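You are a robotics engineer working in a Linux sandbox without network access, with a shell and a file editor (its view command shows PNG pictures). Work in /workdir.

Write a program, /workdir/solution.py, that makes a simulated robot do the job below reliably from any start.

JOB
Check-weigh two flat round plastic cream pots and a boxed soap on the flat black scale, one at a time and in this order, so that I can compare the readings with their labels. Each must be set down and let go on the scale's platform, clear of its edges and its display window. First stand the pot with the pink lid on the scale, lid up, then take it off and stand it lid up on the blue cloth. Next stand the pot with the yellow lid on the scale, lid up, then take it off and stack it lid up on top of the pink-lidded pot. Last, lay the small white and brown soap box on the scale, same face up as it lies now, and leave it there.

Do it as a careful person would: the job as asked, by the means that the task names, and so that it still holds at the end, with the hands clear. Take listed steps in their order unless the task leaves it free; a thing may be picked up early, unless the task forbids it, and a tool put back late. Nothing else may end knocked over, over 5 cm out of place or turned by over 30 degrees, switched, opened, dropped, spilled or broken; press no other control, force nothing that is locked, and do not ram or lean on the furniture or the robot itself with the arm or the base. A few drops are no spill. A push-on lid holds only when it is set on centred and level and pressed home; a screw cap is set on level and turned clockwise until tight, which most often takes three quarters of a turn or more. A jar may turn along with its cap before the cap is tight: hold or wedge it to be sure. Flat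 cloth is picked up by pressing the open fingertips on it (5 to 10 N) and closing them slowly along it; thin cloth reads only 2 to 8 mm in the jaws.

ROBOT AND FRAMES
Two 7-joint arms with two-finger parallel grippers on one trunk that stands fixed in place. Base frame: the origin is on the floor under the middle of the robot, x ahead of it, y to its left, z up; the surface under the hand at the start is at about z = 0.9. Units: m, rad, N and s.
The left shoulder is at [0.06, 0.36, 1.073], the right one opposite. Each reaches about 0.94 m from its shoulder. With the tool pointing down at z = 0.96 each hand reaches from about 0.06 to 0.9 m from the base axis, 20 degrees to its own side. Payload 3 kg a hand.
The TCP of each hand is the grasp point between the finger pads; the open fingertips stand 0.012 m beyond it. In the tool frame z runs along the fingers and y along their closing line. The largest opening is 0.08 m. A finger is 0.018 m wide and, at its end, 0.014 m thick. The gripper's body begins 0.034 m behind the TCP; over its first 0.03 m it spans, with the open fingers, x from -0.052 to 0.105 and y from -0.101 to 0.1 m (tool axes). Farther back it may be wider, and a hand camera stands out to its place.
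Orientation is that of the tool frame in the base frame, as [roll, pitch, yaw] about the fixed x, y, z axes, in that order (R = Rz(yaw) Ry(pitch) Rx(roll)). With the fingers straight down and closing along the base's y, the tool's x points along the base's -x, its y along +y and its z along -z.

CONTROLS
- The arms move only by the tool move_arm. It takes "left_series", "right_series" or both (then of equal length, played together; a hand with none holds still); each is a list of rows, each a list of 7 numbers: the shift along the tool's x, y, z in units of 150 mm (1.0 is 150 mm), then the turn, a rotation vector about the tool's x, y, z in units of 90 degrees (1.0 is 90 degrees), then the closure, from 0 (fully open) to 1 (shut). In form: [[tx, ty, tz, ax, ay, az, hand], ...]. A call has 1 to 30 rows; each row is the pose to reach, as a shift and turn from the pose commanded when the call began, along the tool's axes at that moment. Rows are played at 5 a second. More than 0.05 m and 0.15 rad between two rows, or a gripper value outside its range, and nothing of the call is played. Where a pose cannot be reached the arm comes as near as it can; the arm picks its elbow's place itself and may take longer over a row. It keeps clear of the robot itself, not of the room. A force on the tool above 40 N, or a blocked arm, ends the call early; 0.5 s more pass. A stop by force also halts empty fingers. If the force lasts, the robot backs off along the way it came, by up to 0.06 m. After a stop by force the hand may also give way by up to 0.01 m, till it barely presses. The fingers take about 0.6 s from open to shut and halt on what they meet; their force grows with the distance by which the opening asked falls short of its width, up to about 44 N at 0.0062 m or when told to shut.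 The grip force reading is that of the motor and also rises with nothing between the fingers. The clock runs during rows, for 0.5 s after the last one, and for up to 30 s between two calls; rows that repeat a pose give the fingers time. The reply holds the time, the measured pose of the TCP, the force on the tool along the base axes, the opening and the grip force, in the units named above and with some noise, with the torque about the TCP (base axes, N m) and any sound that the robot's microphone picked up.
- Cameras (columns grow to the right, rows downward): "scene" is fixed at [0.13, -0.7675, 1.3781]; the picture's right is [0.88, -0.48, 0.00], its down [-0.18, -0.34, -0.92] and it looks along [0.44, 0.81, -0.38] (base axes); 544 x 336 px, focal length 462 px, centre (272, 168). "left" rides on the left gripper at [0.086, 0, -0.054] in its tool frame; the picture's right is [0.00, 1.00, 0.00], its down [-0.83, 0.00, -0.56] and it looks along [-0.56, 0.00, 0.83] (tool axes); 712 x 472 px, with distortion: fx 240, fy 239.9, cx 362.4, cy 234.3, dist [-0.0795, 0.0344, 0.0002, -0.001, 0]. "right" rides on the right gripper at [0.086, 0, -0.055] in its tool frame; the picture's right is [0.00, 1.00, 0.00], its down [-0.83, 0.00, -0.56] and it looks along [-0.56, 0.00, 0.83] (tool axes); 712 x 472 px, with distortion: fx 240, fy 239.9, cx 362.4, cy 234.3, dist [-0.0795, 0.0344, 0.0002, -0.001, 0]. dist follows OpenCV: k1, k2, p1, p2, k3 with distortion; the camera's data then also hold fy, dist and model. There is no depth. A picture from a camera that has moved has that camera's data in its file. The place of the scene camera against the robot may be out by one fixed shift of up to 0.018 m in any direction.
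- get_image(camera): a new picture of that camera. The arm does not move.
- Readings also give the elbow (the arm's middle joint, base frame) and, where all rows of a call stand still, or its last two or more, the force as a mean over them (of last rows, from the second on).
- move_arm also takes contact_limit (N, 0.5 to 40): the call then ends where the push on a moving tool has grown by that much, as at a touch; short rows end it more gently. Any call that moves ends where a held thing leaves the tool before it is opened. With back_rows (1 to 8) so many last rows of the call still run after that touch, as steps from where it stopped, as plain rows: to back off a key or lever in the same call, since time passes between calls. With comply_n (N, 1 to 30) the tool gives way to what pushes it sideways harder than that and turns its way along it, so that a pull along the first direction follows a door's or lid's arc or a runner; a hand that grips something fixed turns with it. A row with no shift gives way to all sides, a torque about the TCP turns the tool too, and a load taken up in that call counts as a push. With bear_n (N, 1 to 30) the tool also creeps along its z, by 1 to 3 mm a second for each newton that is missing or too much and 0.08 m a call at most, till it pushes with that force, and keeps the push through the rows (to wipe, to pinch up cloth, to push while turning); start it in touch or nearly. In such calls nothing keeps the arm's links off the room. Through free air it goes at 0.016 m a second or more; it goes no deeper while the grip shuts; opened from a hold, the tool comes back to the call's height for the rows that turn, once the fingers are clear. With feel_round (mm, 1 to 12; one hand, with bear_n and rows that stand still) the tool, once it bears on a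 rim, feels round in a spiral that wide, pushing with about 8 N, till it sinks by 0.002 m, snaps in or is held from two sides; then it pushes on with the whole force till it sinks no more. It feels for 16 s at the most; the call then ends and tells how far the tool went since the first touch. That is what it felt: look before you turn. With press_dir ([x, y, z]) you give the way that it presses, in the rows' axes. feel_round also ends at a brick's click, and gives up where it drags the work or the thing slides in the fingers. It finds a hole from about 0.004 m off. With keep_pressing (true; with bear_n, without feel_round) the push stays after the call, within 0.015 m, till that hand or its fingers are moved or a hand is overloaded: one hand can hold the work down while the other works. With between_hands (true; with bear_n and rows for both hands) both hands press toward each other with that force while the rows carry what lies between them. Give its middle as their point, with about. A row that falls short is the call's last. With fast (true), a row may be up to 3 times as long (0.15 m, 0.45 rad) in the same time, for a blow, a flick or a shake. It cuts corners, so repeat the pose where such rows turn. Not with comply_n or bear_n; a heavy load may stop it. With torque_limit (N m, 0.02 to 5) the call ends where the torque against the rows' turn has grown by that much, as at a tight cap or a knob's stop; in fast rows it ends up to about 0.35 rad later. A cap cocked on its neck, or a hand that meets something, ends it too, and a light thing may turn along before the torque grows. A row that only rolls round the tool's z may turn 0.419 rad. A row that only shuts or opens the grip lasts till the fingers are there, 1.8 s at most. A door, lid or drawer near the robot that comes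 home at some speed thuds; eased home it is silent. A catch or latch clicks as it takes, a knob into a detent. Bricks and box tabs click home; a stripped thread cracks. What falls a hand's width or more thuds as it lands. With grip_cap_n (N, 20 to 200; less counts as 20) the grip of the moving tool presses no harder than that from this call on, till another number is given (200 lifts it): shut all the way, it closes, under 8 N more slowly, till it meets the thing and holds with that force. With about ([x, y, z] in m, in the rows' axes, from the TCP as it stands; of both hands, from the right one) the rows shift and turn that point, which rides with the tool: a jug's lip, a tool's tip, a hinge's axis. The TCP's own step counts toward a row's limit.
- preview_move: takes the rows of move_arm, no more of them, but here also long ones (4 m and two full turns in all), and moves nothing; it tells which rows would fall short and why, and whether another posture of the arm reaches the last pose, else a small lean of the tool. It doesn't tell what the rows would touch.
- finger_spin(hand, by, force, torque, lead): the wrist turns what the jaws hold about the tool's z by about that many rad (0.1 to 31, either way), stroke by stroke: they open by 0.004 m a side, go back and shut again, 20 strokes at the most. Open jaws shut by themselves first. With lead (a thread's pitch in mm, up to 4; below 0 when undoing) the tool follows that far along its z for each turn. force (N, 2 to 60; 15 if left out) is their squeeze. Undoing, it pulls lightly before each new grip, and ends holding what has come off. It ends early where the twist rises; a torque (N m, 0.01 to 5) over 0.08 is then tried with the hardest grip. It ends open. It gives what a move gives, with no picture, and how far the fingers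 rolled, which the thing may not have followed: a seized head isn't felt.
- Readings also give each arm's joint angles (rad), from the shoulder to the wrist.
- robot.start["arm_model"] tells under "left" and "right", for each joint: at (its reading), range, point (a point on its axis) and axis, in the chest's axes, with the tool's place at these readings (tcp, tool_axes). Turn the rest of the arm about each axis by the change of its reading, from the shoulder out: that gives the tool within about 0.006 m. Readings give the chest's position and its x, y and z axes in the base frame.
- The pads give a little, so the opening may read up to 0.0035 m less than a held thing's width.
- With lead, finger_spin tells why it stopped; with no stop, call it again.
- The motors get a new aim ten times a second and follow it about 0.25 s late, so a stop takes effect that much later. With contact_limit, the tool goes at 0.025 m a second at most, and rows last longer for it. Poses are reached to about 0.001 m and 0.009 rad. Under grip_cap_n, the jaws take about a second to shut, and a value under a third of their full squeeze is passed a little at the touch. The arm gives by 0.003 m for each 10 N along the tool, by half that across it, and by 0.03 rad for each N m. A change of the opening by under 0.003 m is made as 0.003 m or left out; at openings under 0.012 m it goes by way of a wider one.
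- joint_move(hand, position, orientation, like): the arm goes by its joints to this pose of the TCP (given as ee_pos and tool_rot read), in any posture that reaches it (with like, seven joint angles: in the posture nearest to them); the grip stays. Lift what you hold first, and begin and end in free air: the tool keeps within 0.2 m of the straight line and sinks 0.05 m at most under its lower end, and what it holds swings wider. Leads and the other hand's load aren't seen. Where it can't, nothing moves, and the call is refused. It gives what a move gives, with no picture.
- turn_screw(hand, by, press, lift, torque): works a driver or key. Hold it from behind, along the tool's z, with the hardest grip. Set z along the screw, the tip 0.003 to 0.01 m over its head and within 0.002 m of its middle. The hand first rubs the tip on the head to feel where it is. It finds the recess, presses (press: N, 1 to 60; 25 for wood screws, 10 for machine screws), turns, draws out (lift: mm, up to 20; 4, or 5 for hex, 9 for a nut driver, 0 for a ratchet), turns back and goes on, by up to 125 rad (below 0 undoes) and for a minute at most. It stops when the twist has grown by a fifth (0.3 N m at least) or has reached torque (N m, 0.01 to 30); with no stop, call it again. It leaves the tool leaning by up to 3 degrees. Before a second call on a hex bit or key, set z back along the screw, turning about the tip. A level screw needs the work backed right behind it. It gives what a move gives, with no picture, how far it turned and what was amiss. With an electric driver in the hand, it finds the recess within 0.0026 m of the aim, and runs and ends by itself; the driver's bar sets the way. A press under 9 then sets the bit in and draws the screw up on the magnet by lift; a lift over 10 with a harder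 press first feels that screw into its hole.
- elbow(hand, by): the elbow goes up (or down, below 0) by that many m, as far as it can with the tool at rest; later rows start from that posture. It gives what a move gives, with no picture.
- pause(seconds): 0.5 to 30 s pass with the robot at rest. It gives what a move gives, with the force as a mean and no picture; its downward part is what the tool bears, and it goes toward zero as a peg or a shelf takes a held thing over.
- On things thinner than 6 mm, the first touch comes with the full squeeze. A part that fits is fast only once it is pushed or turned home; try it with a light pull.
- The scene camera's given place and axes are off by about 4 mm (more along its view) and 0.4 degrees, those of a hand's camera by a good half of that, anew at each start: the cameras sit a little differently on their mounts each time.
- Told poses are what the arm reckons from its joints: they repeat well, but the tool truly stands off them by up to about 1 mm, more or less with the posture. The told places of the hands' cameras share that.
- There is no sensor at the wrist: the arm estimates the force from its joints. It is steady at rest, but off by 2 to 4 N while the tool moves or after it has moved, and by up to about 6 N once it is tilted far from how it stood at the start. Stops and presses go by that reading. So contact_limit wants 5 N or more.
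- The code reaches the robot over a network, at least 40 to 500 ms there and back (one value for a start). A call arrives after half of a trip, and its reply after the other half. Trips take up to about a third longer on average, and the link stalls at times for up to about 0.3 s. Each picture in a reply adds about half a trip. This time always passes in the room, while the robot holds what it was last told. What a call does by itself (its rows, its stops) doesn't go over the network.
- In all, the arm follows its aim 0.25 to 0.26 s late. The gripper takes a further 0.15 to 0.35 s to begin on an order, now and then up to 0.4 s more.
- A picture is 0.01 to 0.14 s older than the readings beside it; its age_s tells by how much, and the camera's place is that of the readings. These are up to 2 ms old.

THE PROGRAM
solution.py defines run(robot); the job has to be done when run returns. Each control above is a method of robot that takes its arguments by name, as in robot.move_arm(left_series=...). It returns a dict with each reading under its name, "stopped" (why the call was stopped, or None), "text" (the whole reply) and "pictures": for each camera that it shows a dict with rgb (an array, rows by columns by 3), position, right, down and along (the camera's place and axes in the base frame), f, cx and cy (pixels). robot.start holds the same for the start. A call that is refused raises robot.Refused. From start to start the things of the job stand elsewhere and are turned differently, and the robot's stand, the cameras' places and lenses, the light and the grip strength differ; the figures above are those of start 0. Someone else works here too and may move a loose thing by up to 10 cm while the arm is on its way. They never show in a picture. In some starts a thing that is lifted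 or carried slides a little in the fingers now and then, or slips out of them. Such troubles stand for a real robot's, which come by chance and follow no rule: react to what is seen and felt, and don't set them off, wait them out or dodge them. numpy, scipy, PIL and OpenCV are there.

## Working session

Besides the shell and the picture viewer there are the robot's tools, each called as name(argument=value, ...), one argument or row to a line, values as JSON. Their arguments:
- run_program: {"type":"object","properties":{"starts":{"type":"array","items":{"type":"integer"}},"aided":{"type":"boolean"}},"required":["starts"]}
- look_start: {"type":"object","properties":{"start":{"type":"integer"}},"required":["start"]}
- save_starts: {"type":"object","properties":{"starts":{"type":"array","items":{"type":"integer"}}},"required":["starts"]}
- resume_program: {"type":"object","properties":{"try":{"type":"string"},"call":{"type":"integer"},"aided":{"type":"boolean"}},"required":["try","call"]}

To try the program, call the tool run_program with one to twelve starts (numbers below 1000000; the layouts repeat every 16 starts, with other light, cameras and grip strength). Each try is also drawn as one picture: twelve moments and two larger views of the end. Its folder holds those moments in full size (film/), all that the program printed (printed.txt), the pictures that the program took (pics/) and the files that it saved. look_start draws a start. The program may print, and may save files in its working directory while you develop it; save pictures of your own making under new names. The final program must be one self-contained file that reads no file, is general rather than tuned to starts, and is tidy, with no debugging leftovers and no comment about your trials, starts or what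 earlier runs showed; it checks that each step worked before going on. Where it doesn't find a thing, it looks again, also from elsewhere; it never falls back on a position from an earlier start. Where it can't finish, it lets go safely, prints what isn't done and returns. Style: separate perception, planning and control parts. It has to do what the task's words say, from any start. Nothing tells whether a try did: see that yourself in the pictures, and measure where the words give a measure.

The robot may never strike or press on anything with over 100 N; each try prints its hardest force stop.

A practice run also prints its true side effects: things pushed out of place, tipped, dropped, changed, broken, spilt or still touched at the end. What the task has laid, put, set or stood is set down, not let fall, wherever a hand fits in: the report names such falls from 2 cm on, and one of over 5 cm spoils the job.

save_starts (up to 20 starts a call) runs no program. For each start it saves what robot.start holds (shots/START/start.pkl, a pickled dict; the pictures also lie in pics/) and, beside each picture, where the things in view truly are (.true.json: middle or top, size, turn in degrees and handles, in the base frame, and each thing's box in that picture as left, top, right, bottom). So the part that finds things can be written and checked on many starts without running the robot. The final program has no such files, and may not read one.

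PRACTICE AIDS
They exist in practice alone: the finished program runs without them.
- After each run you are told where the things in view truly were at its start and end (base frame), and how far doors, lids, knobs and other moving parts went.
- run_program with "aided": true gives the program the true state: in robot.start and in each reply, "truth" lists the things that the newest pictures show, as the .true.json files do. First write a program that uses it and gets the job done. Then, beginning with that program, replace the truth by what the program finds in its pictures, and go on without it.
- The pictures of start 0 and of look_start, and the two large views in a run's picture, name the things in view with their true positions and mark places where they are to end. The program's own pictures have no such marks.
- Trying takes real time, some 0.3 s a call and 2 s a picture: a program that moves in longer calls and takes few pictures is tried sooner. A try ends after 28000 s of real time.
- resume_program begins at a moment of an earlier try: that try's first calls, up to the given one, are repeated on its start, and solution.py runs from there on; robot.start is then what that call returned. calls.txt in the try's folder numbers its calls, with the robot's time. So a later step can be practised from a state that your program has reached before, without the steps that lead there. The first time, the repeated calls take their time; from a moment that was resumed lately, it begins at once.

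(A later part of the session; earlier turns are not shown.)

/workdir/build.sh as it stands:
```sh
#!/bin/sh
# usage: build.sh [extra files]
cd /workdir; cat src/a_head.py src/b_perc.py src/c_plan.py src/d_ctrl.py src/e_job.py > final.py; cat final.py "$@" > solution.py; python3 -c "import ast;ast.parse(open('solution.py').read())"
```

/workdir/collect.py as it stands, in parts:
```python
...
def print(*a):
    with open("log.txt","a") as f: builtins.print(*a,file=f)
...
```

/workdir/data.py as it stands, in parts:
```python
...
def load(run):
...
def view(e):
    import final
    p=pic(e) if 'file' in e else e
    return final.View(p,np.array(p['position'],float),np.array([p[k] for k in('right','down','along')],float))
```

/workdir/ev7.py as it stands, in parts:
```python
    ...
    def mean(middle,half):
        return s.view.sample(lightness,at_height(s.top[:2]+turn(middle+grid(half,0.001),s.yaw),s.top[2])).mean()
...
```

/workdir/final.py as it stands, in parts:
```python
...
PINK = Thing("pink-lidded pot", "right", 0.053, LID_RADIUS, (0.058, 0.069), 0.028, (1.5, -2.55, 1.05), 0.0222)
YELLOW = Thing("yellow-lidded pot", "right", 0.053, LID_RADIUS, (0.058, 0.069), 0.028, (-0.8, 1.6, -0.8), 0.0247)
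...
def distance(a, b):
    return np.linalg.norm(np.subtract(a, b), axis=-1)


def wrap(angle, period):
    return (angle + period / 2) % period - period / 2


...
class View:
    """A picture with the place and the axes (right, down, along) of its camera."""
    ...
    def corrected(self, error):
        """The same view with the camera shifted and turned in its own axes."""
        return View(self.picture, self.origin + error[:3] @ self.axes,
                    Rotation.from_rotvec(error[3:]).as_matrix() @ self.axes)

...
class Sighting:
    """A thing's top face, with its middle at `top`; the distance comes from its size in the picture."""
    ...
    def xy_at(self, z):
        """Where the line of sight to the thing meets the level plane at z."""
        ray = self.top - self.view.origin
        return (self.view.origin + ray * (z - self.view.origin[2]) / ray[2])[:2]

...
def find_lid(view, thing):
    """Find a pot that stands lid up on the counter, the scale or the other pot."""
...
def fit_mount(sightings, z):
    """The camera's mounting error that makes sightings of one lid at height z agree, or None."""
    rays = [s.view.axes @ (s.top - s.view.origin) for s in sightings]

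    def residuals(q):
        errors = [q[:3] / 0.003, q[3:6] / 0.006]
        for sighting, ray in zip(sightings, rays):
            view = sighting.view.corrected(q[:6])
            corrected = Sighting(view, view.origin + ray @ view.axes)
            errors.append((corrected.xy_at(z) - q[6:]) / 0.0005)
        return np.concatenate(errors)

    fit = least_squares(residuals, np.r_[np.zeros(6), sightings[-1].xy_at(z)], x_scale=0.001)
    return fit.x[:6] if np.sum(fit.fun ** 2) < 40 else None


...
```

run_program(
  starts=[2,5,9,15],
  aided=true,
)

```text
start 2: the program ran to its end; ended at 363 s after 202 calls; force stops 0; side effects: none; picture: runs/015_start2/film.png
truly, at the start (base frame, m): face cream jar middle [0.49, -0.2, 0.925], turned -90.0 degrees; bathroom scale pan top [0.525, 0.105, 0.924], turned -90.0 degrees; blue cleaning cloth middle [0.785, -0.44, 0.903], its own corners [[0.677, -0.308, 0.909], [0.652, -0.54, 0.903], [0.887, -0.562, 0.905], [0.91, -0.335, 0.904]], 100% lying open; small cream jar middle [0.53, -0.34, 0.925], turned -90.0 degrees; soap box middle [0.454, 0.358, 0.917], turned 0.0 degrees; lid middle [0.53, -0.34, 0.948], turned -90.0 degrees; lid middle [0.49, -0.2, 0.948], turned -90.0 degrees; bathroom scale middle [0.507, 0.105, 0.912], turned -90.0 degrees; dryer switch middle [0.783, 0.11, 0.957], slid to -0.0 (shut 0.0, open 0.012); comb middle [0.79, -0.195, 0.902], turned -38.0 degrees; orange toothbrush middle [0.766, -0.126, 0.904], turned 65.0 degrees; hair dryer middle [0.776, 0.065, 0.931], turned -90.0 degrees; sapphire ring middle [0.738, 0.313, 0.906], turned -50.0 degrees
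truly, at the end (base frame, m): face cream jar middle [0.786, -0.443, 0.929], turned -90.0 degrees; bathroom scale pan top [0.525, 0.105, 0.924], turned -90.0 degrees; blue cleaning cloth middle [0.785, -0.44, 0.903], its own corners [[0.677, -0.308, 0.909], [0.652, -0.54, 0.903], [0.887, -0.562, 0.905], [0.91, -0.335, 0.904]], 100% lying open; small cream jar middle [0.788, -0.442, 0.982], turned -91.0 degrees; soap box middle [0.527, 0.108, 0.941], turned -1.0 degrees; gold bangle middle [0.7, 0.5, 0.902], turned -50.0 degrees; tumbler middle [0.71, 0.66, 0.946], turned -90.0 degrees; lid middle [0.788, -0.442, 1.005], turned -91.0 degrees
truly, parts that move: dryer switch slides from 0 (shut) to 12 (open) mm: -0 at the start, -0 to -0 on the way, -0 at the end; top dressing drawer slides from 0 (shut) to 420 (open) mm: 0 at the start, 0 to 0 on the way, 0 at the end; spray bottle trigger turns from 0 (shut) to 20 (open) degrees: -0 at the start, -0 to -0 on the way, -0 at the end; cleaner start key slides from 0 (shut) to 2 (open) mm: -0 at the start, -0 to -0 on the way, -0 at the end; cleaner lid turns from 0 (shut) to 100 (open) degrees: -0 at the start, -0 to -0 on the way, -0 at the end; second dressing drawer slides from 0 (shut) to 420 (open) mm: 0 at the start, 0 to 0 on the way, 0 at the end
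mode b
Done: find the scale, the cloth and the pots.
late pink-lidded pot [-0.038 -0.042]
No hold on the pink-lidded pot; looking again.
Done: weigh the pink-lidded pot.
late pink-lidded pot [-0.057  0.051]
No hold on the pink-lidded pot; looking again.
Done: stand the pink-lidded pot on the blue cloth.
late yellow-lidded pot [0.024 0.021]
No hold on the yellow-lidded pot; looking again.
Done: weigh the yellow-lidded pot.
late yellow-lidded pot [0.008 0.018]
No hold on the yellow-lidded pot; looking again.
Done: stack the yellow-lidded pot on the pink-lidded one.
late soap box [-0.015  0.017]
No hold on the soap box; looking again.
Done: lay the soap box on the scale.
Done: check the stack once more.

start 5: the program ran to its end; ended at 356 s after 198 calls; force stops 0; side effects: none; picture: runs/015_start5/film.png
truly, at the start (base frame, m): face cream jar middle [0.44, -0.2, 0.925], turned -90.0 degrees; bathroom scale pan top [0.475, 0.105, 0.924], turned -90.0 degrees; blue cleaning cloth middle [0.735, -0.44, 0.903], its own corners [[0.627, -0.308, 0.909], [0.602, -0.54, 0.903], [0.837, -0.562, 0.905], [0.86, -0.335, 0.904]], 100% lying open; small cream jar middle [0.48, -0.34, 0.925], turned -90.0 degrees; soap box middle [0.479, 0.359, 0.917], turned -15.0 degrees; dryer switch middle [0.733, 0.11, 0.957], slid to -0.0 (shut 0.0, open 0.012); hair dryer middle [0.726, 0.064, 0.931], turned -90.0 degrees; lid middle [0.48, -0.34, 0.948], turned -90.0 degrees; bathroom scale middle [0.457, 0.105, 0.912], turned -90.0 degrees; lid middle [0.44, -0.2, 0.948], turned -90.0 degrees; sapphire ring middle [0.688, 0.313, 0.906], turned -50.0 degrees; dryer cord middle [0.894, 0.139, 0.929]; ring dish middle [0.68, 0.33, 0.909], turned -90.0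 degrees; gold band ring middle [0.675, 0.344, 0.906], turned -50.0 degrees; orange toothbrush middle [0.716, -0.127, 0.904], turned 65.0 degrees; comb middle [0.74, -0.195, 0.902], turned -38.0 degrees
truly, at the end (base frame, m): face cream jar middle [0.742, -0.441, 0.929], turned -91.0 degrees; bathroom scale pan top [0.475, 0.105, 0.924], turned -90.0 degrees; blue cleaning cloth middle [0.735, -0.44, 0.903], its own corners [[0.627, -0.308, 0.909], [0.602, -0.54, 0.903], [0.837, -0.562, 0.905], [0.86, -0.335, 0.904]], 100% lying open; small cream jar middle [0.741, -0.437, 0.981], turned -90.0 degrees; soap box middle [0.478, 0.107, 0.941], turned 0.0 degrees; gold bangle middle [0.65, 0.5, 0.902], turned -50.0 degrees; tumbler middle [0.66, 0.66, 0.946], turned -90.0 degrees; lid middle [0.741, -0.437, 1.005], turned -90.0 degrees; lid middle [0.742, -0.441, 0.952], turned -91.0 degrees; cleaner start key middle [0.759, 0.458, 0.97], slid to -0.0 (shut 0.0, open 0.002); gold band ring middle [0.675, 0.344, 0.906], turned -50.0 degrees; ring dish middle [0.68, 0.33, 0.909], turned -90.0 degrees
truly, parts that move: dryer switch slides from 0 (shut) to 12 (open) mm: -0 at the start, -0 to -0 on the way, -0 at the end; cleaner start key slides from 0 (shut) to 2 (open) mm: -0 at the start, -0 to -0 on the way, -0 at the end; top dressing drawer slides from 0 (shut) to 420 (open) mm: 0 at the start, 0 to 0 on the way, 0 at the end; spray bottle trigger turns from 0 (shut) to 20 (open) degrees: -0 at the start, -0 to -0 on the way, -0 at the end; cleaner lid turns from 0 (shut) to 100 (open) degrees: -0 at the start, -0 to -0 on the way, -0 at the end; second dressing drawer slides from 0 (shut) to 420 (open) mm: 0 at the start, 0 to 0 on the way, 0 at the end
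mode b
Done: find the scale, the cloth and the pots.
late pink-lidded pot [-0.016  0.032]
No hold on the pink-lidded pot; looking again.
Done: weigh the pink-lidded pot.
late pink-lidded pot [-0.061 -0.01 ]
No hold on the pink-lidded pot; looking again.
Done: stand the pink-lidded pot on the blue cloth.
late yellow-lidded pot [ 0.013 -0.052]
No hold on the yellow-lidded pot; looking again.
Done: weigh the yellow-lidded pot.
late yellow-lidded pot [-0.064  0.029]
No hold on the yellow-lidded pot; looking again.
Done: stack the yellow-lidded pot on the pink-lidded one.
late soap box [0.01  0.008]
No hold on the soap box; looking again.
Done: lay the soap box on the scale.
Done: check the stack once more.

start 9: the program ran to its end; ended at 322 s after 199 calls; force stops 0; side effects: none; picture: runs/015_start9/film.png
truly, at the start (base frame, m): face cream jar middle [0.49, -0.1, 0.925], turned -90.0 degrees; bathroom scale pan top [0.525, 0.205, 0.924], turned -90.0 degrees; blue cleaning cloth middle [0.785, -0.34, 0.903], its own corners [[0.677, -0.208, 0.909], [0.652, -0.44, 0.903], [0.887, -0.462, 0.905], [0.91, -0.235, 0.904]], 100% lying open; small cream jar middle [0.53, -0.24, 0.925], turned -90.0 degrees; soap box middle [0.474, 0.445, 0.917], turned 45.0 degrees; bathroom scale middle [0.507, 0.205, 0.912], turned -90.0 degrees; lid middle [0.53, -0.24, 0.948], turned -90.0 degrees; dryer switch middle [0.783, 0.21, 0.957], slid to -0.0 (shut 0.0, open 0.012); hair dryer middle [0.776, 0.165, 0.931], turned -90.0 degrees; lid middle [0.49, -0.1, 0.948], turned -90.0 degrees; sapphire ring middle [0.738, 0.413, 0.906], turned -50.0 degrees; ring dish middle [0.73, 0.43, 0.909], turned -90.0 degrees; gold band ring middle [0.725,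 0.444, 0.906], turned -50.0 degrees; orange toothbrush middle [0.766, -0.026, 0.904], turned 65.0 degrees; comb middle [0.79, -0.095, 0.902], turned -38.0 degrees; dryer cord middle [0.944, 0.239, 0.929]
truly, at the end (base frame, m): face cream jar middle [0.789, -0.341, 0.929], turned -90.0 degrees; bathroom scale pan top [0.525, 0.205, 0.924], turned -90.0 degrees; blue cleaning cloth middle [0.785, -0.34, 0.903], its own corners [[0.677, -0.208, 0.909], [0.652, -0.44, 0.903], [0.887, -0.462, 0.905], [0.91, -0.235, 0.904]], 100% lying open; small cream jar middle [0.791, -0.345, 0.981], turned -90.0 degrees; soap box middle [0.526, 0.203, 0.941], turned 0.0 degrees; lid middle [0.791, -0.345, 1.005], turned -90.0 degrees; gold bangle middle [0.7, 0.6, 0.902], turned -50.0 degrees; bathroom scale middle [0.507, 0.205, 0.912], turned -90.0 degrees; gold band ring middle [0.725, 0.444, 0.906], turned -50.0 degrees; lid middle [0.789, -0.342, 0.952], turned -90.0 degrees
truly, parts that move: dryer switch slides from 0 (shut) to 12 (open) mm: -0 at the start, -0 to -0 on the way, -0 at the end; top dressing drawer slides from 0 (shut) to 420 (open) mm: 0 at the start, 0 to 0 on the way, 0 at the end; spray bottle trigger turns from 0 (shut) to 20 (open) degrees: -0 at the start, -0 to -0 on the way, -0 at the end; cleaner start key slides from 0 (shut) to 2 (open) mm: -0 at the start, -0 to -0 on the way, -0 at the end; cleaner lid turns from 0 (shut) to 100 (open) degrees: -0 at the start, -0 to -0 on the way, -0 at the end; second dressing drawer slides from 0 (shut) to 420 (open) mm: 0 at the start, 0 to 0 on the way, 0 at the end
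mode b
Done: find the scale, the cloth and the pots.
late pink-lidded pot [0.02  0.012]
No hold on the pink-lidded pot; looking again.
Done: weigh the pink-lidded pot.
late pink-lidded pot [-0.012  0.007]
No hold on the pink-lidded pot; looking again.
Done: stand the pink-lidded pot on the blue cloth.
late yellow-lidded pot [ 0.057 -0.053]
No hold on the yellow-lidded pot; looking again.
Done: weigh the yellow-lidded pot.
late yellow-lidded pot [-0.016  0.049]
No hold on the yellow-lidded pot; looking again.
Done: stack the yellow-lidded pot on the pink-lidded one.
late soap box [ 0.002 -0.015]
No hold on the soap box; looking again.
Done: lay the soap box on the scale.
Done: check the stack once more.

start 15: the program ran to its end; ended at 338 s after 189 calls; force stops 0; side effects: none; picture: runs/015_start15/film.png
truly, at the start (base frame, m): face cream jar middle [0.49, -0.2, 0.925], turned -90.0 degrees; bathroom scale pan top [0.525, 0.105, 0.924], turned -90.0 degrees; blue cleaning cloth middle [0.785, -0.44, 0.903], its own corners [[0.677, -0.309, 0.909], [0.652, -0.54, 0.903], [0.887, -0.562, 0.905], [0.91, -0.335, 0.904]], 100% lying open; small cream jar middle [0.53, -0.34, 0.925], turned -90.0 degrees; soap box middle [0.492, 0.343, 0.917], turned 60.0 degrees; lid middle [0.49, -0.2, 0.948], turned -90.0 degrees; lid middle [0.53, -0.34, 0.948], turned -90.0 degrees; bathroom scale middle [0.507, 0.105, 0.912], turned -90.0 degrees; dryer switch middle [0.783, 0.11, 0.957], slid to -0.0 (shut 0.0, open 0.012); sapphire ring middle [0.738, 0.313, 0.906], turned -50.0 degrees; ring dish middle [0.73, 0.33, 0.909], turned -90.0 degrees; gold band ring middle [0.725, 0.344, 0.906], turned -50.0 degrees; hair dryer middle [0.776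, 0.064, 0.931], turned -90.0 degrees; comb middle [0.79, -0.195, 0.902], turned -38.0 degrees; orange toothbrush middle [0.766, -0.127, 0.904], turned 65.0 degrees
truly, at the end (base frame, m): face cream jar middle [0.799, -0.445, 0.928], turned -90.0 degrees; bathroom scale pan top [0.525, 0.105, 0.924], turned -90.0 degrees; blue cleaning cloth middle [0.785, -0.44, 0.903], its own corners [[0.677, -0.309, 0.909], [0.652, -0.54, 0.903], [0.887, -0.562, 0.905], [0.91, -0.335, 0.904]], 100% lying open; small cream jar middle [0.801, -0.447, 0.981], turned -91.0 degrees; soap box middle [0.528, 0.105, 0.941], turned 0.0 degrees; gold bangle middle [0.7, 0.5, 0.902], turned -50.0 degrees; tumbler middle [0.71, 0.66, 0.946], turned -90.0 degrees; lid middle [0.801, -0.447, 1.005], turned -91.0 degrees
truly, parts that move: dryer switch slides from 0 (shut) to 12 (open) mm: -0 at the start, -0 to -0 on the way, -0 at the end; spray bottle trigger turns from 0 (shut) to 20 (open) degrees: -0 at the start, -0 to -0 on the way, -0 at the end; cleaner start key slides from 0 (shut) to 2 (open) mm: -0 at the start, -0 to -0 on the way, -0 at the end; cleaner lid turns from 0 (shut) to 100 (open) degrees: -0 at the start, -0 to -0 on the way, -0 at the end
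mode b
Done: find the scale, the cloth and the pots.
late pink-lidded pot [-0.076  0.014]
No hold on the pink-lidded pot; looking again.
Done: weigh the pink-lidded pot.
late pink-lidded pot [-0.014 -0.001]
Done: stand the pink-lidded pot on the blue cloth.
late yellow-lidded pot [-0.055  0.003]
No hold on the yellow-lidded pot; looking again.
Done: weigh the yellow-lidded pot.
late yellow-lidded pot [0.052 0.058]
No hold on the yellow-lidded pot; looking again.
Done: stack the yellow-lidded pot on the pink-lidded one.
late soap box [0.06 0.04]
No hold on the soap box; looking again.
Done: lay the soap box on the scale.
Done: check the stack once more.
```

```bash
cd /workdir && ./build.sh && cmp final.py solution.py && wc -l solution.py && awk 'length>120{print FILENAME": "FNR": "length}' solution.py; grep -n -i 'open(\|pickle\|truth\|debug\|trial\|start [0-9]\|TODO\|sleep' solution.py; python3 -m pyflakes solution.py 2>&1 | head; python3 - <<'EOF'
import ast,re
src=open('/workdir/solution.py').read()
t=ast.parse(src)
names=set()
for n in ast.walk(t):
    if isinstance(n,(ast.FunctionDef,ast.ClassDef)): names.add(n.name)
    if isinstance(n,ast.Name) and isinstance(n.ctx,ast.Store): names.add(n.id)
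    if isinstance(n,ast.Attribute) and isinstance(n.ctx,ast.Store): names.add(n.attr)
    if isinstance(n,ast.alias): names.add(n.asname or n.name)
    if isinstance(n,ast.arg): names.add(n.arg)
print('used once:',[n for n in names if len(re.findall(r'\b'+re.escape(n)+r'\b',src))<2])
EOF
python3 scan.py 'runs/015*' | head -40
```

```text
970 solution.py
python3.13: No module named pyflakes
used once: ['run']
runs/015_start15 ['t=42.8 empty 0.0', 't=47.1 pink-lidded pot jumped [ 78. -15.]', 't=116.0 pink-lidded pot released 3 mm off', 't=119.6 pink-lidded pot jumped [14.  0.]', 't=138.8 empty 0.0', 't=143.4 yellow-lidded pot jumped [56. -3.]', 't=172.9 yellow-lidded pot released 10 mm off', 't=208.2 empty 0.0', 't=221.4 yellow-lidded pot jumped [-54. -59.]', 't=286.6 empty 0.0', 't=290.8 soap box jumped [-57. -38.]'] ['mode b', 'late pink-lidded pot [-0.076  0.014]', 'No hold on the pink-lidded pot; looking again.', 'late pink-lidded pot [-0.014 -0.001]', 'late yellow-lidded pot [-0.055  0.003]', 'No hold on the yellow-lidded pot; looking again.', 'late yellow-lidded pot [0.052 0.058]', 'No hold on the yellow-lidded pot; looking again.', 'late soap box [0.06 0.04]', 'No hold on the soap box; looking again.']
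runs/015_start2 ['t=104.2 empty 0.0', 't=109.0 pink-lidded pot jumped [ 56. -50.]', 't=145.7 pink-lidded pot released 9 mm off', 't=201.1 yellow-lidded pot released 8 mm off'] ['mode b', 'late pink-lidded pot [-0.038 -0.042]', 'No hold on the pink-lidded pot; looking again.', 'late pink-lidded pot [-0.057  0.051]', 'No hold on the pink-lidded pot; looking again.', 'late yellow-lidded pot [0.024 0.021]', 'No hold on the yellow-lidded pot; looking again.', 'late yellow-lidded pot [0.008 0.018]', 'No hold on the yellow-lidded pot; looking again.', 'late soap box [-0.015  0.017]', 'No hold on the soap box; looking again.']
runs/015_start5 ['t=102.8 empty 0.0', 't=107.4 pink-lidded pot jumped [56.  9.]', 't=141.2 pink-lidded pot released 4 mm off', 't=229.2 empty 0.0', 't=244.5 yellow-lidded pot jumped [ 61. -28.]'] ['mode b', 'late pink-lidded pot [-0.016  0.032]', 'No hold on the pink-lidded pot; looking again.', 'late pink-lidded pot [-0.061 -0.01 ]', 'No hold on the pink-lidded pot; looking again.', 'late yellow-lidded pot [ 0.013 -0.052]', 'No hold on the yellow-lidded pot; looking again.', 'late yellow-lidded pot [-0.064  0.029]', 'No hold on the yellow-lidded pot; looking again.', 'late soap box [0.01  0.008]', 'No hold on the soap box; looking again.']
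runs/015_start9 ['t=122.8 pink-lidded pot released 3 mm off', 't=146.2 empty 0.0002', 't=151.1 yellow-lidded pot jumped [-57.  54.]'] ['mode b', 'late pink-lidded pot [0.02  0.012]', 'No hold on the pink-lidded pot; looking again.', 'late pink-lidded pot [-0.012  0.007]', 'No hold on the pink-lidded pot; looking again.', 'late yellow-lidded pot [ 0.057 -0.053]', 'No hold on the yellow-lidded pot; looking again.', 'late yellow-lidded pot [-0.016  0.049]', 'No hold on the yellow-lidded pot; looking again.', 'late soap box [ 0.002 -0.015]', 'No hold on the soap box; looking again.']
```

```bash
cd /workdir && for s in 5 9; do echo == $s; grep -n 'seen pink\|seen yellow\|touch' runs/015_start$s/log.txt | tail -22 | cut -c1-150; done
```

```text
== 5
119:   seen pink-lidded pot [ 0.7424 -0.4397] foot=0.9035 (size 0.9046) yaw=0.0 the blue cloth score=1.14
122:   seen yellow-lidded pot [0.4773 0.1068] foot=0.9240 (size 0.9193) yaw=0.0 the scale score=1.11
125:220.4 right n=20 touch [0.4124, 0.1357, 0.9922] yaw=0.006 F=[0.4, 1.4, -0.5] w=0.08  
126:225.1 right n=20 touch [0.413, 0.1364, 0.9517] yaw=0.006 F=[0.2, -1.5, 0.9] w=0.08  
132:   seen pink-lidded pot [ 0.7426 -0.4393] foot=0.9035 (size 0.9045) yaw=0.0 the blue cloth score=1.13
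133:   seen pink-lidded pot [ 0.7426 -0.4393] foot=0.9035 (size 0.9045) yaw=0.0 the blue cloth score=1.13
136:   seen yellow-lidded pot [0.4741 0.1082] foot=0.9240 (size 0.9181) yaw=0.0 the scale score=0.90
139:   seen yellow-lidded pot [0.4772 0.1068] foot=0.9240 (size 0.9193) yaw=0.0 the scale score=1.12
141:255.0 right n=21 touch [0.4774, 0.1074, 0.9905] yaw=0.007 F=[0.2, 0.5, -0.7] w=0.08  
142:259.7 right n=20 touch [0.4774, 0.1065, 0.9527] yaw=-0.002 F=[0.5, 0.5, -0.6] w=0.08  
148:   seen pink-lidded pot [ 0.7426 -0.4359] foot=0.9035 (size 0.9001) yaw=0.0 the blue cloth score=1.11
152:277.5 right n=22 touch [0.7427, -0.4364, 0.9854] yaw=-0.004 F=[-0.4, -0.1, -1.6] w=0.0628 stopped in row 14 (right hand): the force on the tool ch
157:   seen yellow-lidded pot [ 0.7417 -0.4352] foot=0.9565 (size 0.9466) yaw=0.0 the pink-lidded pot score=1.13
158:   seen yellow-lidded pot [ 0.7417 -0.4352] foot=0.9565 (size 0.9466) yaw=0.0 the pink-lidded pot score=1.13
169:302.9 left n=18 touch [0.4872, 0.3663, 0.9534] yaw=-0.250 F=[-0.9, 0.4, -0.2] w=0.08  
170:304.9 left n=17 touch [0.4868, 0.3663, 0.9462] yaw=-0.250 F=[-0.4, -0.4, -0.7] w=0.08 stopped in row 6 (left hand): the force on the tool changed 
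171:306.2 left n=14 touch [0.4867, 0.3662, 0.946] yaw=-0.250 F=[-0.5, -1.0, 0.3] w=0.08 stopped in row 3 (left hand): the force on the tool changed by
180:318.8 left n=18 touch [0.4772, 0.3582, 0.9534] yaw=-0.257 F=[-0.7, -1.3, 0.6] w=0.08  
181:322.8 left n=17 touch [0.4773, 0.3582, 0.9197] yaw=-0.257 F=[-1.1, -2.2, -0.4] w=0.08  
186:333.8 left n=18 touch [0.477, 0.1065, 0.944] yaw=0.001 F=[-1.0, -1.2, -0.5] w=0.0613 stopped in row 14 (left hand): the force on the tool changed 
196:   seen yellow-lidded pot [ 0.7417 -0.4354] foot=0.9565 (size 0.9461) yaw=0.0 the pink-lidded pot score=1.13
197:   seen yellow-lidded pot [ 0.7417 -0.4354] foot=0.9565 (size 0.9461) yaw=0.0 the pink-lidded pot score=1.13
== 9
124:   seen yellow-lidded pot [0.5278 0.205 ] foot=0.9240 (size 0.9261) yaw=0.0 the scale score=1.15
127:204.8 right n=21 touch [0.5128, 0.2542, 0.9911] yaw=-0.006 F=[-0.1, -1.0, 1.3] w=0.08  
128:206.1 right n=20 touch [0.5121, 0.2542, 0.9891] yaw=-0.006 F=[0.8, 0.1, 1.4] w=0.08 stopped in row 4 (right hand): the force on the tool changed b
129:207.6 right n=19 touch [0.5117, 0.2538, 0.989] yaw=-0.006 F=[1.0, -0.5, 2.1] w=0.08 stopped in row 5 (right hand): the force on the tool changed b
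134:   seen pink-lidded pot [ 0.7901 -0.3412] foot=0.9035 (size 0.9132) yaw=0.0 the blue cloth score=1.14
135:   seen pink-lidded pot [ 0.7901 -0.3412] foot=0.9035 (size 0.9132) yaw=0.0 the blue cloth score=1.14
138:   seen yellow-lidded pot [0.5272 0.2035] foot=0.9240 (size 0.9263) yaw=0.0 the scale score=1.07
141:   seen yellow-lidded pot [0.527  0.2045] foot=0.9240 (size 0.9260) yaw=0.0 the scale score=1.15
143:229.0 right n=21 touch [0.5269, 0.2049, 0.9908] yaw=-0.006 F=[0.9, -0.7, -1.1] w=0.08  
144:233.6 right n=20 touch [0.5269, 0.2042, 0.9521] yaw=-0.006 F=[1.5, -1.9, -0.2] w=0.08  
150:   seen pink-lidded pot [ 0.7906 -0.3444] foot=0.9035 (size 0.9074) yaw=0.0 the blue cloth score=1.12
153:249.2 right n=21 touch [0.7912, -0.3447, 0.9847] yaw=-0.002 F=[1.4, -1.6, 0.1] w=0.0629 stopped in row 14 (right hand): the force on the tool chan
158:   seen yellow-lidded pot [ 0.7912 -0.3446] foot=0.9565 (size 0.9551) yaw=0.0 the pink-lidded pot score=1.13
159:   seen yellow-lidded pot [ 0.7912 -0.3446] foot=0.9565 (size 0.9551) yaw=0.0 the pink-lidded pot score=1.13
170:274.1 left n=18 touch [0.4764, 0.4316, 0.9532] yaw=0.772 F=[-1.4, 0.9, 1.3] w=0.08  
171:276.0 left n=17 touch [0.4753, 0.4321, 0.9459] yaw=0.772 F=[-1.6, -0.3, 0.9] w=0.08 stopped in row 6 (left hand): the force on the tool changed by
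172:277.2 left n=13 touch [0.4754, 0.4322, 0.9458] yaw=0.772 F=[-0.5, 0.6, 1.1] w=0.08 stopped in row 3 (left hand): the force on the tool changed by 
181:288.3 left n=18 touch [0.4747, 0.4469, 0.9538] yaw=0.777 F=[-1.2, -1.4, 2.1] w=0.08  
182:292.3 left n=17 touch [0.475, 0.4471, 0.9198] yaw=0.777 F=[0.4, -1.9, 1.2] w=0.08  
187:302.1 left n=17 touch [0.5285, 0.204, 0.9441] yaw=0.001 F=[-0.3, 0.4, 1.2] w=0.0614 stopped in row 13 (left hand): the force on the tool changed b
197:   seen yellow-lidded pot [ 0.7914 -0.3444] foot=0.9565 (size 0.9557) yaw=0.0 the pink-lidded pot score=1.12
198:   seen yellow-lidded pot [ 0.7914 -0.3444] foot=0.9565 (size 0.9557) yaw=0.0 the pink-lidded pot score=1.12
```

```bash
cd /workdir && cat > ev12.py <<'EOF'
import sys,glob,pickle,numpy as np,data,cv2
from multiprocessing import Pool
from final import *
cv2.setNumThreads(1)
NAME={'pink':'face cream jar','yellow':'small cream jar'}
def one(r):
    try: log=data.load(r)
    except Exception as ex: return None
    out=[]
    for e in log:
        if e['cam']!='right': continue
        v=data.view(e); rec=dict(tcp=np.array(e['tcp']),yaw=wrap(e['rot'][2]-np.pi,2*np.pi),width=e['width'],origin=v.origin,axes=v.axes,s={},T={})
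        for k,th in (('pink',PINK),('yellow',YELLOW)):
            s=find_lid(v,th)
            if s: rec['s'][k]=s.top
            if NAME[k] in e['T']: rec['T'][k]=np.array(e['T'][NAME[k]]['middle'])
        out.append(rec)
    return r,out
if __name__=='__main__':
    rs=sorted(glob.glob('runs/00[346]_*')+glob.glob('runs/01[45]_*'))
    with Pool(2) as p: res=[x for x in p.map(one,rs) if x]
    pickle.dump(res,open('ev12.pkl','wb'))
    for r,o in res: print(r,len(o),[(round(x['tcp'][2],2),round(x['yaw'],1),'pink' in x['s']) for x in o[:9]])
EOF
time python3 ev12.py | cut -c1-330 | sed 's/np.float64//g'
```

```text
multiprocessing.pool.RemoteTraceback: 
"""
Traceback (most recent call last):
  File "/workdir/ev12.py", line 16, in one
    if NAME[k] in e['T']: rec['T'][k]=np.array(e['T'][NAME[k]]['middle'])
                                               ~~~~~~~~~~~~~~~^^^^^^^^^^
KeyError: 'middle'
"""

The above exception was the direct cause of the following exception:

Traceback (most recent call last):
  File "/workdir/ev12.py", line 21, in <module>
    with Pool(2) as p: res=[x for x in p.map(one,rs) if x]
                                       ~~~~~^^^^^^^^
KeyError: 'middle'

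real	0m2.341s
user	0m2.546s
sys	0m0.262s
```

```bash
cd /workdir && python3 -c "
import data
l=data.load('runs/015_start5')
print(l[3]['truth'][:4])
l=data.load('runs/004_start5')
print(l[3]['truth'][:2])"
```

```text
[{'name': 'face cream jar', 'centre': [0.44, -0.2, 0.925], 'size': [0.064, 0.064, 0.049], 'yaw': -90.0, 'tilt': 0, 'foot_top_z': [0.9, 0.949]}, {'name': 'bathroom scale pan', 'top': [0.475, 0.105, 0.924], 'size': [0.276, 0.22], 'yaw': -90.0}, {'name': 'blue cleaning cloth', 'centre': [0.735, -0.44, 0.903], 'corners': [[0.86, -0.335, 0.904], [0.627, -0.308, 0.909], [0.602, -0.54, 0.903], [0.837, -0.562, 0.905]], 'top_z': 0.909, 'own_corners': [[0.627, -0.308, 0.909], [0.602, -0.54, 0.903], [0.837, -0.562, 0.905], [0.86, -0.335, 0.904]], 'lies_open': 1.0}, {'name': 'small cream jar', 'centre': [0.48, -0.34, 0.925], 'size': [0.064, 0.064, 0.049], 'yaw': -90.0, 'tilt': 0, 'foot_top_z': [0.9, 0.949]}]
[{'name': 'face cream jar', 'centre': [0.44, -0.2, 0.925], 'size': [0.064, 0.064, 0.049], 'yaw': -90.0, 'tilt': 0, 'foot_top_z': [0.9, 0.949]}, {'name': 'bathroom scale pan', 'top': [0.475, 0.105, 0.924], 'size': [0.276, 0.22], 'yaw': -90.0}]
```

```bash
cd /workdir && sed -i "s/\['middle'\]/['centre']/" ev12.py && time python3 ev12.py | sed 's/np.float64//g; s/[()]//g; s/True/T/g; s/False/F/g' | cut -c1-200
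```

```text
runs/003_start1 24 [1.25, -0.0, T, 1.01, 0.8, T, 1.01, -0.8, T, 1.01, 0.0, T, 0.97, -0.0, T, 0.97, -0.0, F, 0.97, -0.0, F, 1.05, 0.0, T, 1.03, -0.0, T]
runs/003_start14 24 [1.25, -0.0, T, 1.01, 0.8, T, 1.01, -0.8, T, 1.01, 0.0, T, 0.97, 0.0, T, 0.97, 0.0, F, 0.97, 0.0, F, 1.05, 0.0, T, 1.03, 0.0, T]
runs/003_start3 24 [1.25, -0.0, T, 1.01, 0.8, T, 1.01, -0.8, T, 1.01, -0.0, T, 0.97, 0.0, T, 0.97, -0.0, F, 0.97, -0.0, F, 1.05, -0.0, T, 1.03, 0.0, T]
runs/004_start10 24 [1.25, -0.0, T, 1.01, 0.8, T, 1.01, -0.8, T, 1.01, 0.0, T, 0.97, -0.0, T, 0.97, 0.0, F, 0.97, 0.0, F, 1.05, -0.0, T, 1.03, -0.0, T]
runs/004_start11 24 [1.25, -0.0, T, 1.01, 0.8, T, 1.01, -0.8, T, 1.01, -0.0, T, 0.97, -0.0, T, 0.97, -0.0, F, 0.97, -0.0, F, 1.05, 0.0, T, 1.03, -0.0, T]
runs/004_start12 24 [1.25, -0.0, T, 1.01, 0.8, T, 1.01, -0.8, T, 1.01, 0.0, T, 0.97, -0.0, T, 0.97, -0.0, F, 0.97, 0.0, F, 1.05, -0.0, T, 1.03, -0.0, T]
runs/004_start2 24 [1.25, 0.0, T, 1.01, 0.8, T, 1.01, -0.8, T, 1.01, -0.0, T, 0.97, -0.0, T, 0.97, 0.0, F, 0.97, -0.0, F, 1.05, -0.0, T, 1.03, 0.0, T]
runs/004_start4 24 [1.25, -0.0, T, 1.01, 0.8, T, 1.01, -0.8, T, 1.01, 0.0, T, 0.97, -0.0, T, 0.97, -0.0, F, 0.97, -0.0, F, 1.05, -0.0, T, 1.03, -0.0, T]
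runs/004_start5 24 [1.25, -0.0, T, 1.01, 0.8, T, 1.01, -0.8, T, 1.01, 0.0, T, 0.97, 0.0, T, 0.97, 0.0, F, 0.97, 0.0, F, 1.05, 0.0, T, 1.03, -0.0, T]
runs/004_start6 24 [1.25, 0.0, T, 1.01, 0.8, T, 1.01, -0.8, T, 1.01, 0.0, T, 0.97, -0.0, T, 0.97, -0.0, F, 0.97, 0.0, F, 1.05, -0.0, T, 1.03, 0.0, T]
runs/004_start7 24 [1.25, -0.0, T, 1.01, 0.8, T, 1.01, -0.8, T, 1.01, 0.0, T, 0.97, -0.0, T, 0.97, -0.0, F, 0.97, -0.0, F, 1.05, -0.0, T, 1.03, -0.0, T]
runs/004_start8 24 [1.25, -0.0, T, 1.01, 0.8, T, 1.01, -0.8, T, 1.01, 0.0, T, 0.97, 0.0, T, 0.97, 0.0, F, 0.97, -0.0, F, 1.05, 0.0, T, 1.03, -0.0, T]
runs/004_start9 24 [1.25, -0.0, T, 1.01, 0.8, T, 1.01, -0.8, T, 1.01, 0.0, T, 0.97, 0.0, T, 0.97, -0.0, F, 0.97, -0.0, F, 1.05, -0.0, T, 1.03, 0.0, T]
runs/006_start0 19 [1.27, 0.0, T, 1.27, 0.0, T, 1.27, 0.0, T, 1.2, 0.0, T, 1.01, 0.8, T, 1.01, -0.8, T, 1.01, 0.0, T, 1.01, 0.0, T, 1.2, -0.0, T]
runs/006_start11 19 [1.27, -0.0, T, 1.27, -0.0, T, 1.27, -0.0, T, 1.2, -0.0, T, 1.01, 0.8, T, 1.01, -0.8, T, 1.01, 0.0, T, 1.01, 0.0, T, 1.2, 0.0, T]
runs/006_start3 19 [1.27, -0.0, T, 1.27, 0.0, T, 1.27, -0.0, T, 1.2, -0.0, T, 1.01, 0.8, T, 1.01, -0.8, T, 1.01, 0.0, T, 1.01, 0.0, T, 1.2, -0.0, T]
runs/014_start1 33 [1.27, 0.0, T, 1.27, 0.0, T, 1.27, -0.0, T, 1.2, -0.0, T, 1.01, 0.8, T, 1.01, -0.8, T, 1.01, -0.0, T, 1.01, 0.0, F, 1.08, -0.0, T]
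runs/014_start11 33 [1.27, 0.0, T, 1.27, 0.0, T, 1.27, 0.0, T, 1.2, -0.0, T, 1.01, 0.8, T, 1.01, -0.8, T, 1.01, -0.0, T, 1.01, -0.0, F, 1.08, -0.0, T]
runs/014_start6 33 [1.27, -0.0, T, 1.27, 0.0, T, 1.27, 0.0, T, 1.2, -0.0, T, 1.01, 0.8, T, 1.01, -0.8, T, 1.01, -0.0, T, 1.01, 0.0, F, 1.08, 0.0, T]
runs/014_start8 33 [1.27, 0.0, T, 1.27, -0.0, T, 1.27, -0.0, T, 1.2, -0.0, T, 1.01, 0.8, T, 1.01, -0.8, T, 1.01, -0.0, T, 1.01, 0.0, F, 1.08, 0.0, T]
runs/015_start15 26 [1.27, 0.0, T, 1.27, 0.0, T, 1.27, 0.0, T, 1.2, -0.0, T, 1.01, 0.8, T, 1.01, -0.8, T, 1.01, 0.0, T, 1.01, 0.0, T, 1.01, 0.0, T]
runs/015_start2 28 [1.27, 0.0, T, 1.27, 0.0, T, 1.27, 0.0, T, 1.2, -0.0, T, 1.01, 0.8, T, 1.01, -0.8, T, 1.01, 0.0, T, 1.01, 0.0, T, 1.01, 0.0, T]
runs/015_start5 28 [1.27, -0.0, T, 1.27, -0.0, T, 1.27, 0.0, T, 1.2, -0.0, T, 1.01, 0.8, T, 1.01, -0.8, T, 1.01, -0.0, T, 1.01, -0.0, T, 1.01, -0.0, T]
runs/015_start9 28 [1.27, -0.0, T, 1.27, -0.0, T, 1.27, -0.0, T, 1.2, -0.0, T, 1.01, 0.8, T, 1.01, -0.8, T, 1.01, -0.0, T, 1.01, -0.0, T, 1.01, 0.0, T]
real	0m22.442s
user	0m38.451s
sys	0m4.033s
```

```bash
cd /workdir && cat > ev12b.py <<'EOF'
import pickle,numpy as np
from final import *
res=pickle.load(open('ev12.pkl','rb'))
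def S(x,k,err=None):
    v=View(None,x['origin'],x['axes']); ray=v.axes@(x['s'][k]-v.origin)
    if err is not None: v=v.corrected(err)
    return Sighting(v,v.origin+ray@v.axes)
def fit(sightings,z,rel):
    rays = [s.view.axes @ (s.top - s.view.origin) for s in sightings]
    def residuals(q):
        errors = [q[:3] / 0.003, q[3:6] / 0.006]
        for sighting, ray in zip(sightings, rays):
            view = sighting.view.corrected(q[:6])
            c = Sighting(view, view.origin + ray @ view.axes)
            errors.append((c.xy_at(z) - q[6:]) / 0.0005)
            if rel: errors.append([(c.top[2]-z)/(rel*np.linalg.norm(ray))])
        return np.concatenate(errors)
    f = least_squares(residuals, np.r_[np.zeros(6), sightings[-1].xy_at(z)], x_scale=0.001)
    return f.x[:6],np.sum(f.fun**2)
for rel in (0,0.03,0.015,0.01):
    E={};chi=[];ez=[]
    for r,o in res:
        i=[k for k,x in enumerate(o) if abs(x['yaw']-0.8)<0.05][0]
        err,c=fit([S(x,'pink') for x in o[i-1:i+3]],0.953,rel); chi.append(c)
        for x in o[i+3:]:
            for k in x['s']:
                if k not in x['T']: continue
                T=x['T'][k]; s=S(x,k,err)
                foot=min((0.9,0.9035,0.924,0.9565),key=lambda f:abs(f-(T[2]-0.025))); z=foot+0.053
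                if abs(foot-(T[2]-0.025))>0.003: continue
                d=distance(x['tcp'][:2],T[:2])
                cls='side' if x['width']<0.07 and 0.09<d<0.11 and k=='pink' else 'close' if d<0.012 and 0.045<x['tcp'][2]-z<0.065 and x['width']>0.075 else 'over' if d<0.07 and x['tcp'][2]>1.18 else None
                if cls: E.setdefault(cls,[]).append(np.r_[s.xy_at(z)-T[:2],s.top[2]-z,s.top[:2]-T[:2]]*1000)
    print('rel',rel,'chi max',round(max(chi),1))
    for c,e in E.items():
        e=np.array(e); print('  ',c,len(e),'mean',e.mean(0).round(1),'sd',e.std(0).round(1),'max plane',np.hypot(e[:,0],e[:,1]).max().round(1),'max size',np.hypot(e[:,3],e[:,4]).max().round(1))
EOF
python3 ev12b.py
```

```text
rel 0 chi max 4.8
   close 94 mean [-0.   0.1 -0.2  0.2  0.1] sd [0.6 0.4 2.4 1.7 0.4] max plane 2.6 max size 3.7
   over 60 mean [ 0.6  0.3  2.7 -0.6  0.3] sd [0.5 0.6 6.6 3.1 0.6] max plane 1.9 max size 7.2
   side 8 mean [ 0.8  0.   1.1 -0.1  1.2] sd [0.3 2.6 2.2 1.8 0.6] max plane 5.2 max size 4.0
rel 0.03 chi max 6.2
   close 94 mean [ 0.   0.1  0.1 -0.1  0.1] sd [0.6 0.4 1.7 1.2 0.4] max plane 2.6 max size 2.8
   over 60 mean [ 0.6  0.3  3.1 -0.8  0.3] sd [0.5 0.6 6.2 2.9 0.6] max plane 1.9 max size 7.0
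   side 8 mean [ 0.8 -0.3  1.5 -0.4  1.2] sd [0.3 1.7 1.2 1.  0.6] max plane 3.2 max size 2.7
rel 0.015 chi max 7.9
   close 94 mean [ 0.   0.1  0.4 -0.3  0.1] sd [0.6 0.4 1.4 0.9 0.4] max plane 2.6 max size 2.5
   over 60 mean [ 0.5  0.3  3.4 -1.   0.3] sd [0.5 0.6 6.1 2.9 0.6] max plane 1.9 max size 7.0
   side 8 mean [ 0.8 -0.5  1.8 -0.6  1.2] sd [0.3 1.  0.5 0.4 0.6] max plane 2.5 max size 2.2
rel 0.01 chi max 8.7
   close 94 mean [ 0.   0.1  0.6 -0.4  0.1] sd [0.6 0.4 1.4 0.9 0.4] max plane 2.6 max size 2.4
   over 60 mean [ 0.5  0.3  3.5 -1.   0.3] sd [0.5 0.6 6.  2.8 0.6] max plane 1.9 max size 7.0
   side 8 mean [ 0.8 -0.6  1.9 -0.7  1.2] sd [0.3 0.8 0.3 0.3 0.6] max plane 2.3 max size 2.2
```

```bash
cd /workdir && python3 - <<'EOF'
p='src/b_perc.py'; s=open(p).read()
s=s.replace('''"""The camera's mounting error that makes sightings of one lid at height z agree, or None."""''','''"""The camera's mounting error that makes sightings of one lid at height z agree in place and size, or None."""''')
s=s.replace('''            errors.append((corrected.xy_at(z) - q[6:]) / 0.0005)
''','''            errors.append((corrected.xy_at(z) - q[6:]) / 0.0005)
            errors.append([(corrected.top[2] - z) / (0.015 * np.linalg.norm(ray))])
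''')
open(p,'w').write(s)
EOF
./build.sh && cmp final.py solution.py && awk 'length>120' solution.py; grep -n -A16 'def fit_mount' solution.py; md5sum solution.py
```

```text
403:def fit_mount(sightings, z):
404-    """The camera's mounting error that makes sightings of one lid at height z agree in place and size, or None."""
405-    rays = [s.view.axes @ (s.top - s.view.origin) for s in sightings]
406-
407-    def residuals(q):
408-        errors = [q[:3] / 0.003, q[3:6] / 0.006]
409-        for sighting, ray in zip(sightings, rays):
410-            view = sighting.view.corrected(q[:6])
411-            corrected = Sighting(view, view.origin + ray @ view.axes)
412-            errors.append((corrected.xy_at(z) - q[6:]) / 0.0005)
413-            errors.append([(corrected.top[2] - z) / (0.015 * np.linalg.norm(ray))])
414-        return np.concatenate(errors)
415-
416-    fit = least_squares(residuals, np.r_[np.zeros(6), sightings[-1].xy_at(z)], x_scale=0.001)
417-    return fit.x[:6] if np.sum(fit.fun ** 2) < 40 else None
418-
419-
647bfbed54214d1d23981171ce591adb  solution.py
```

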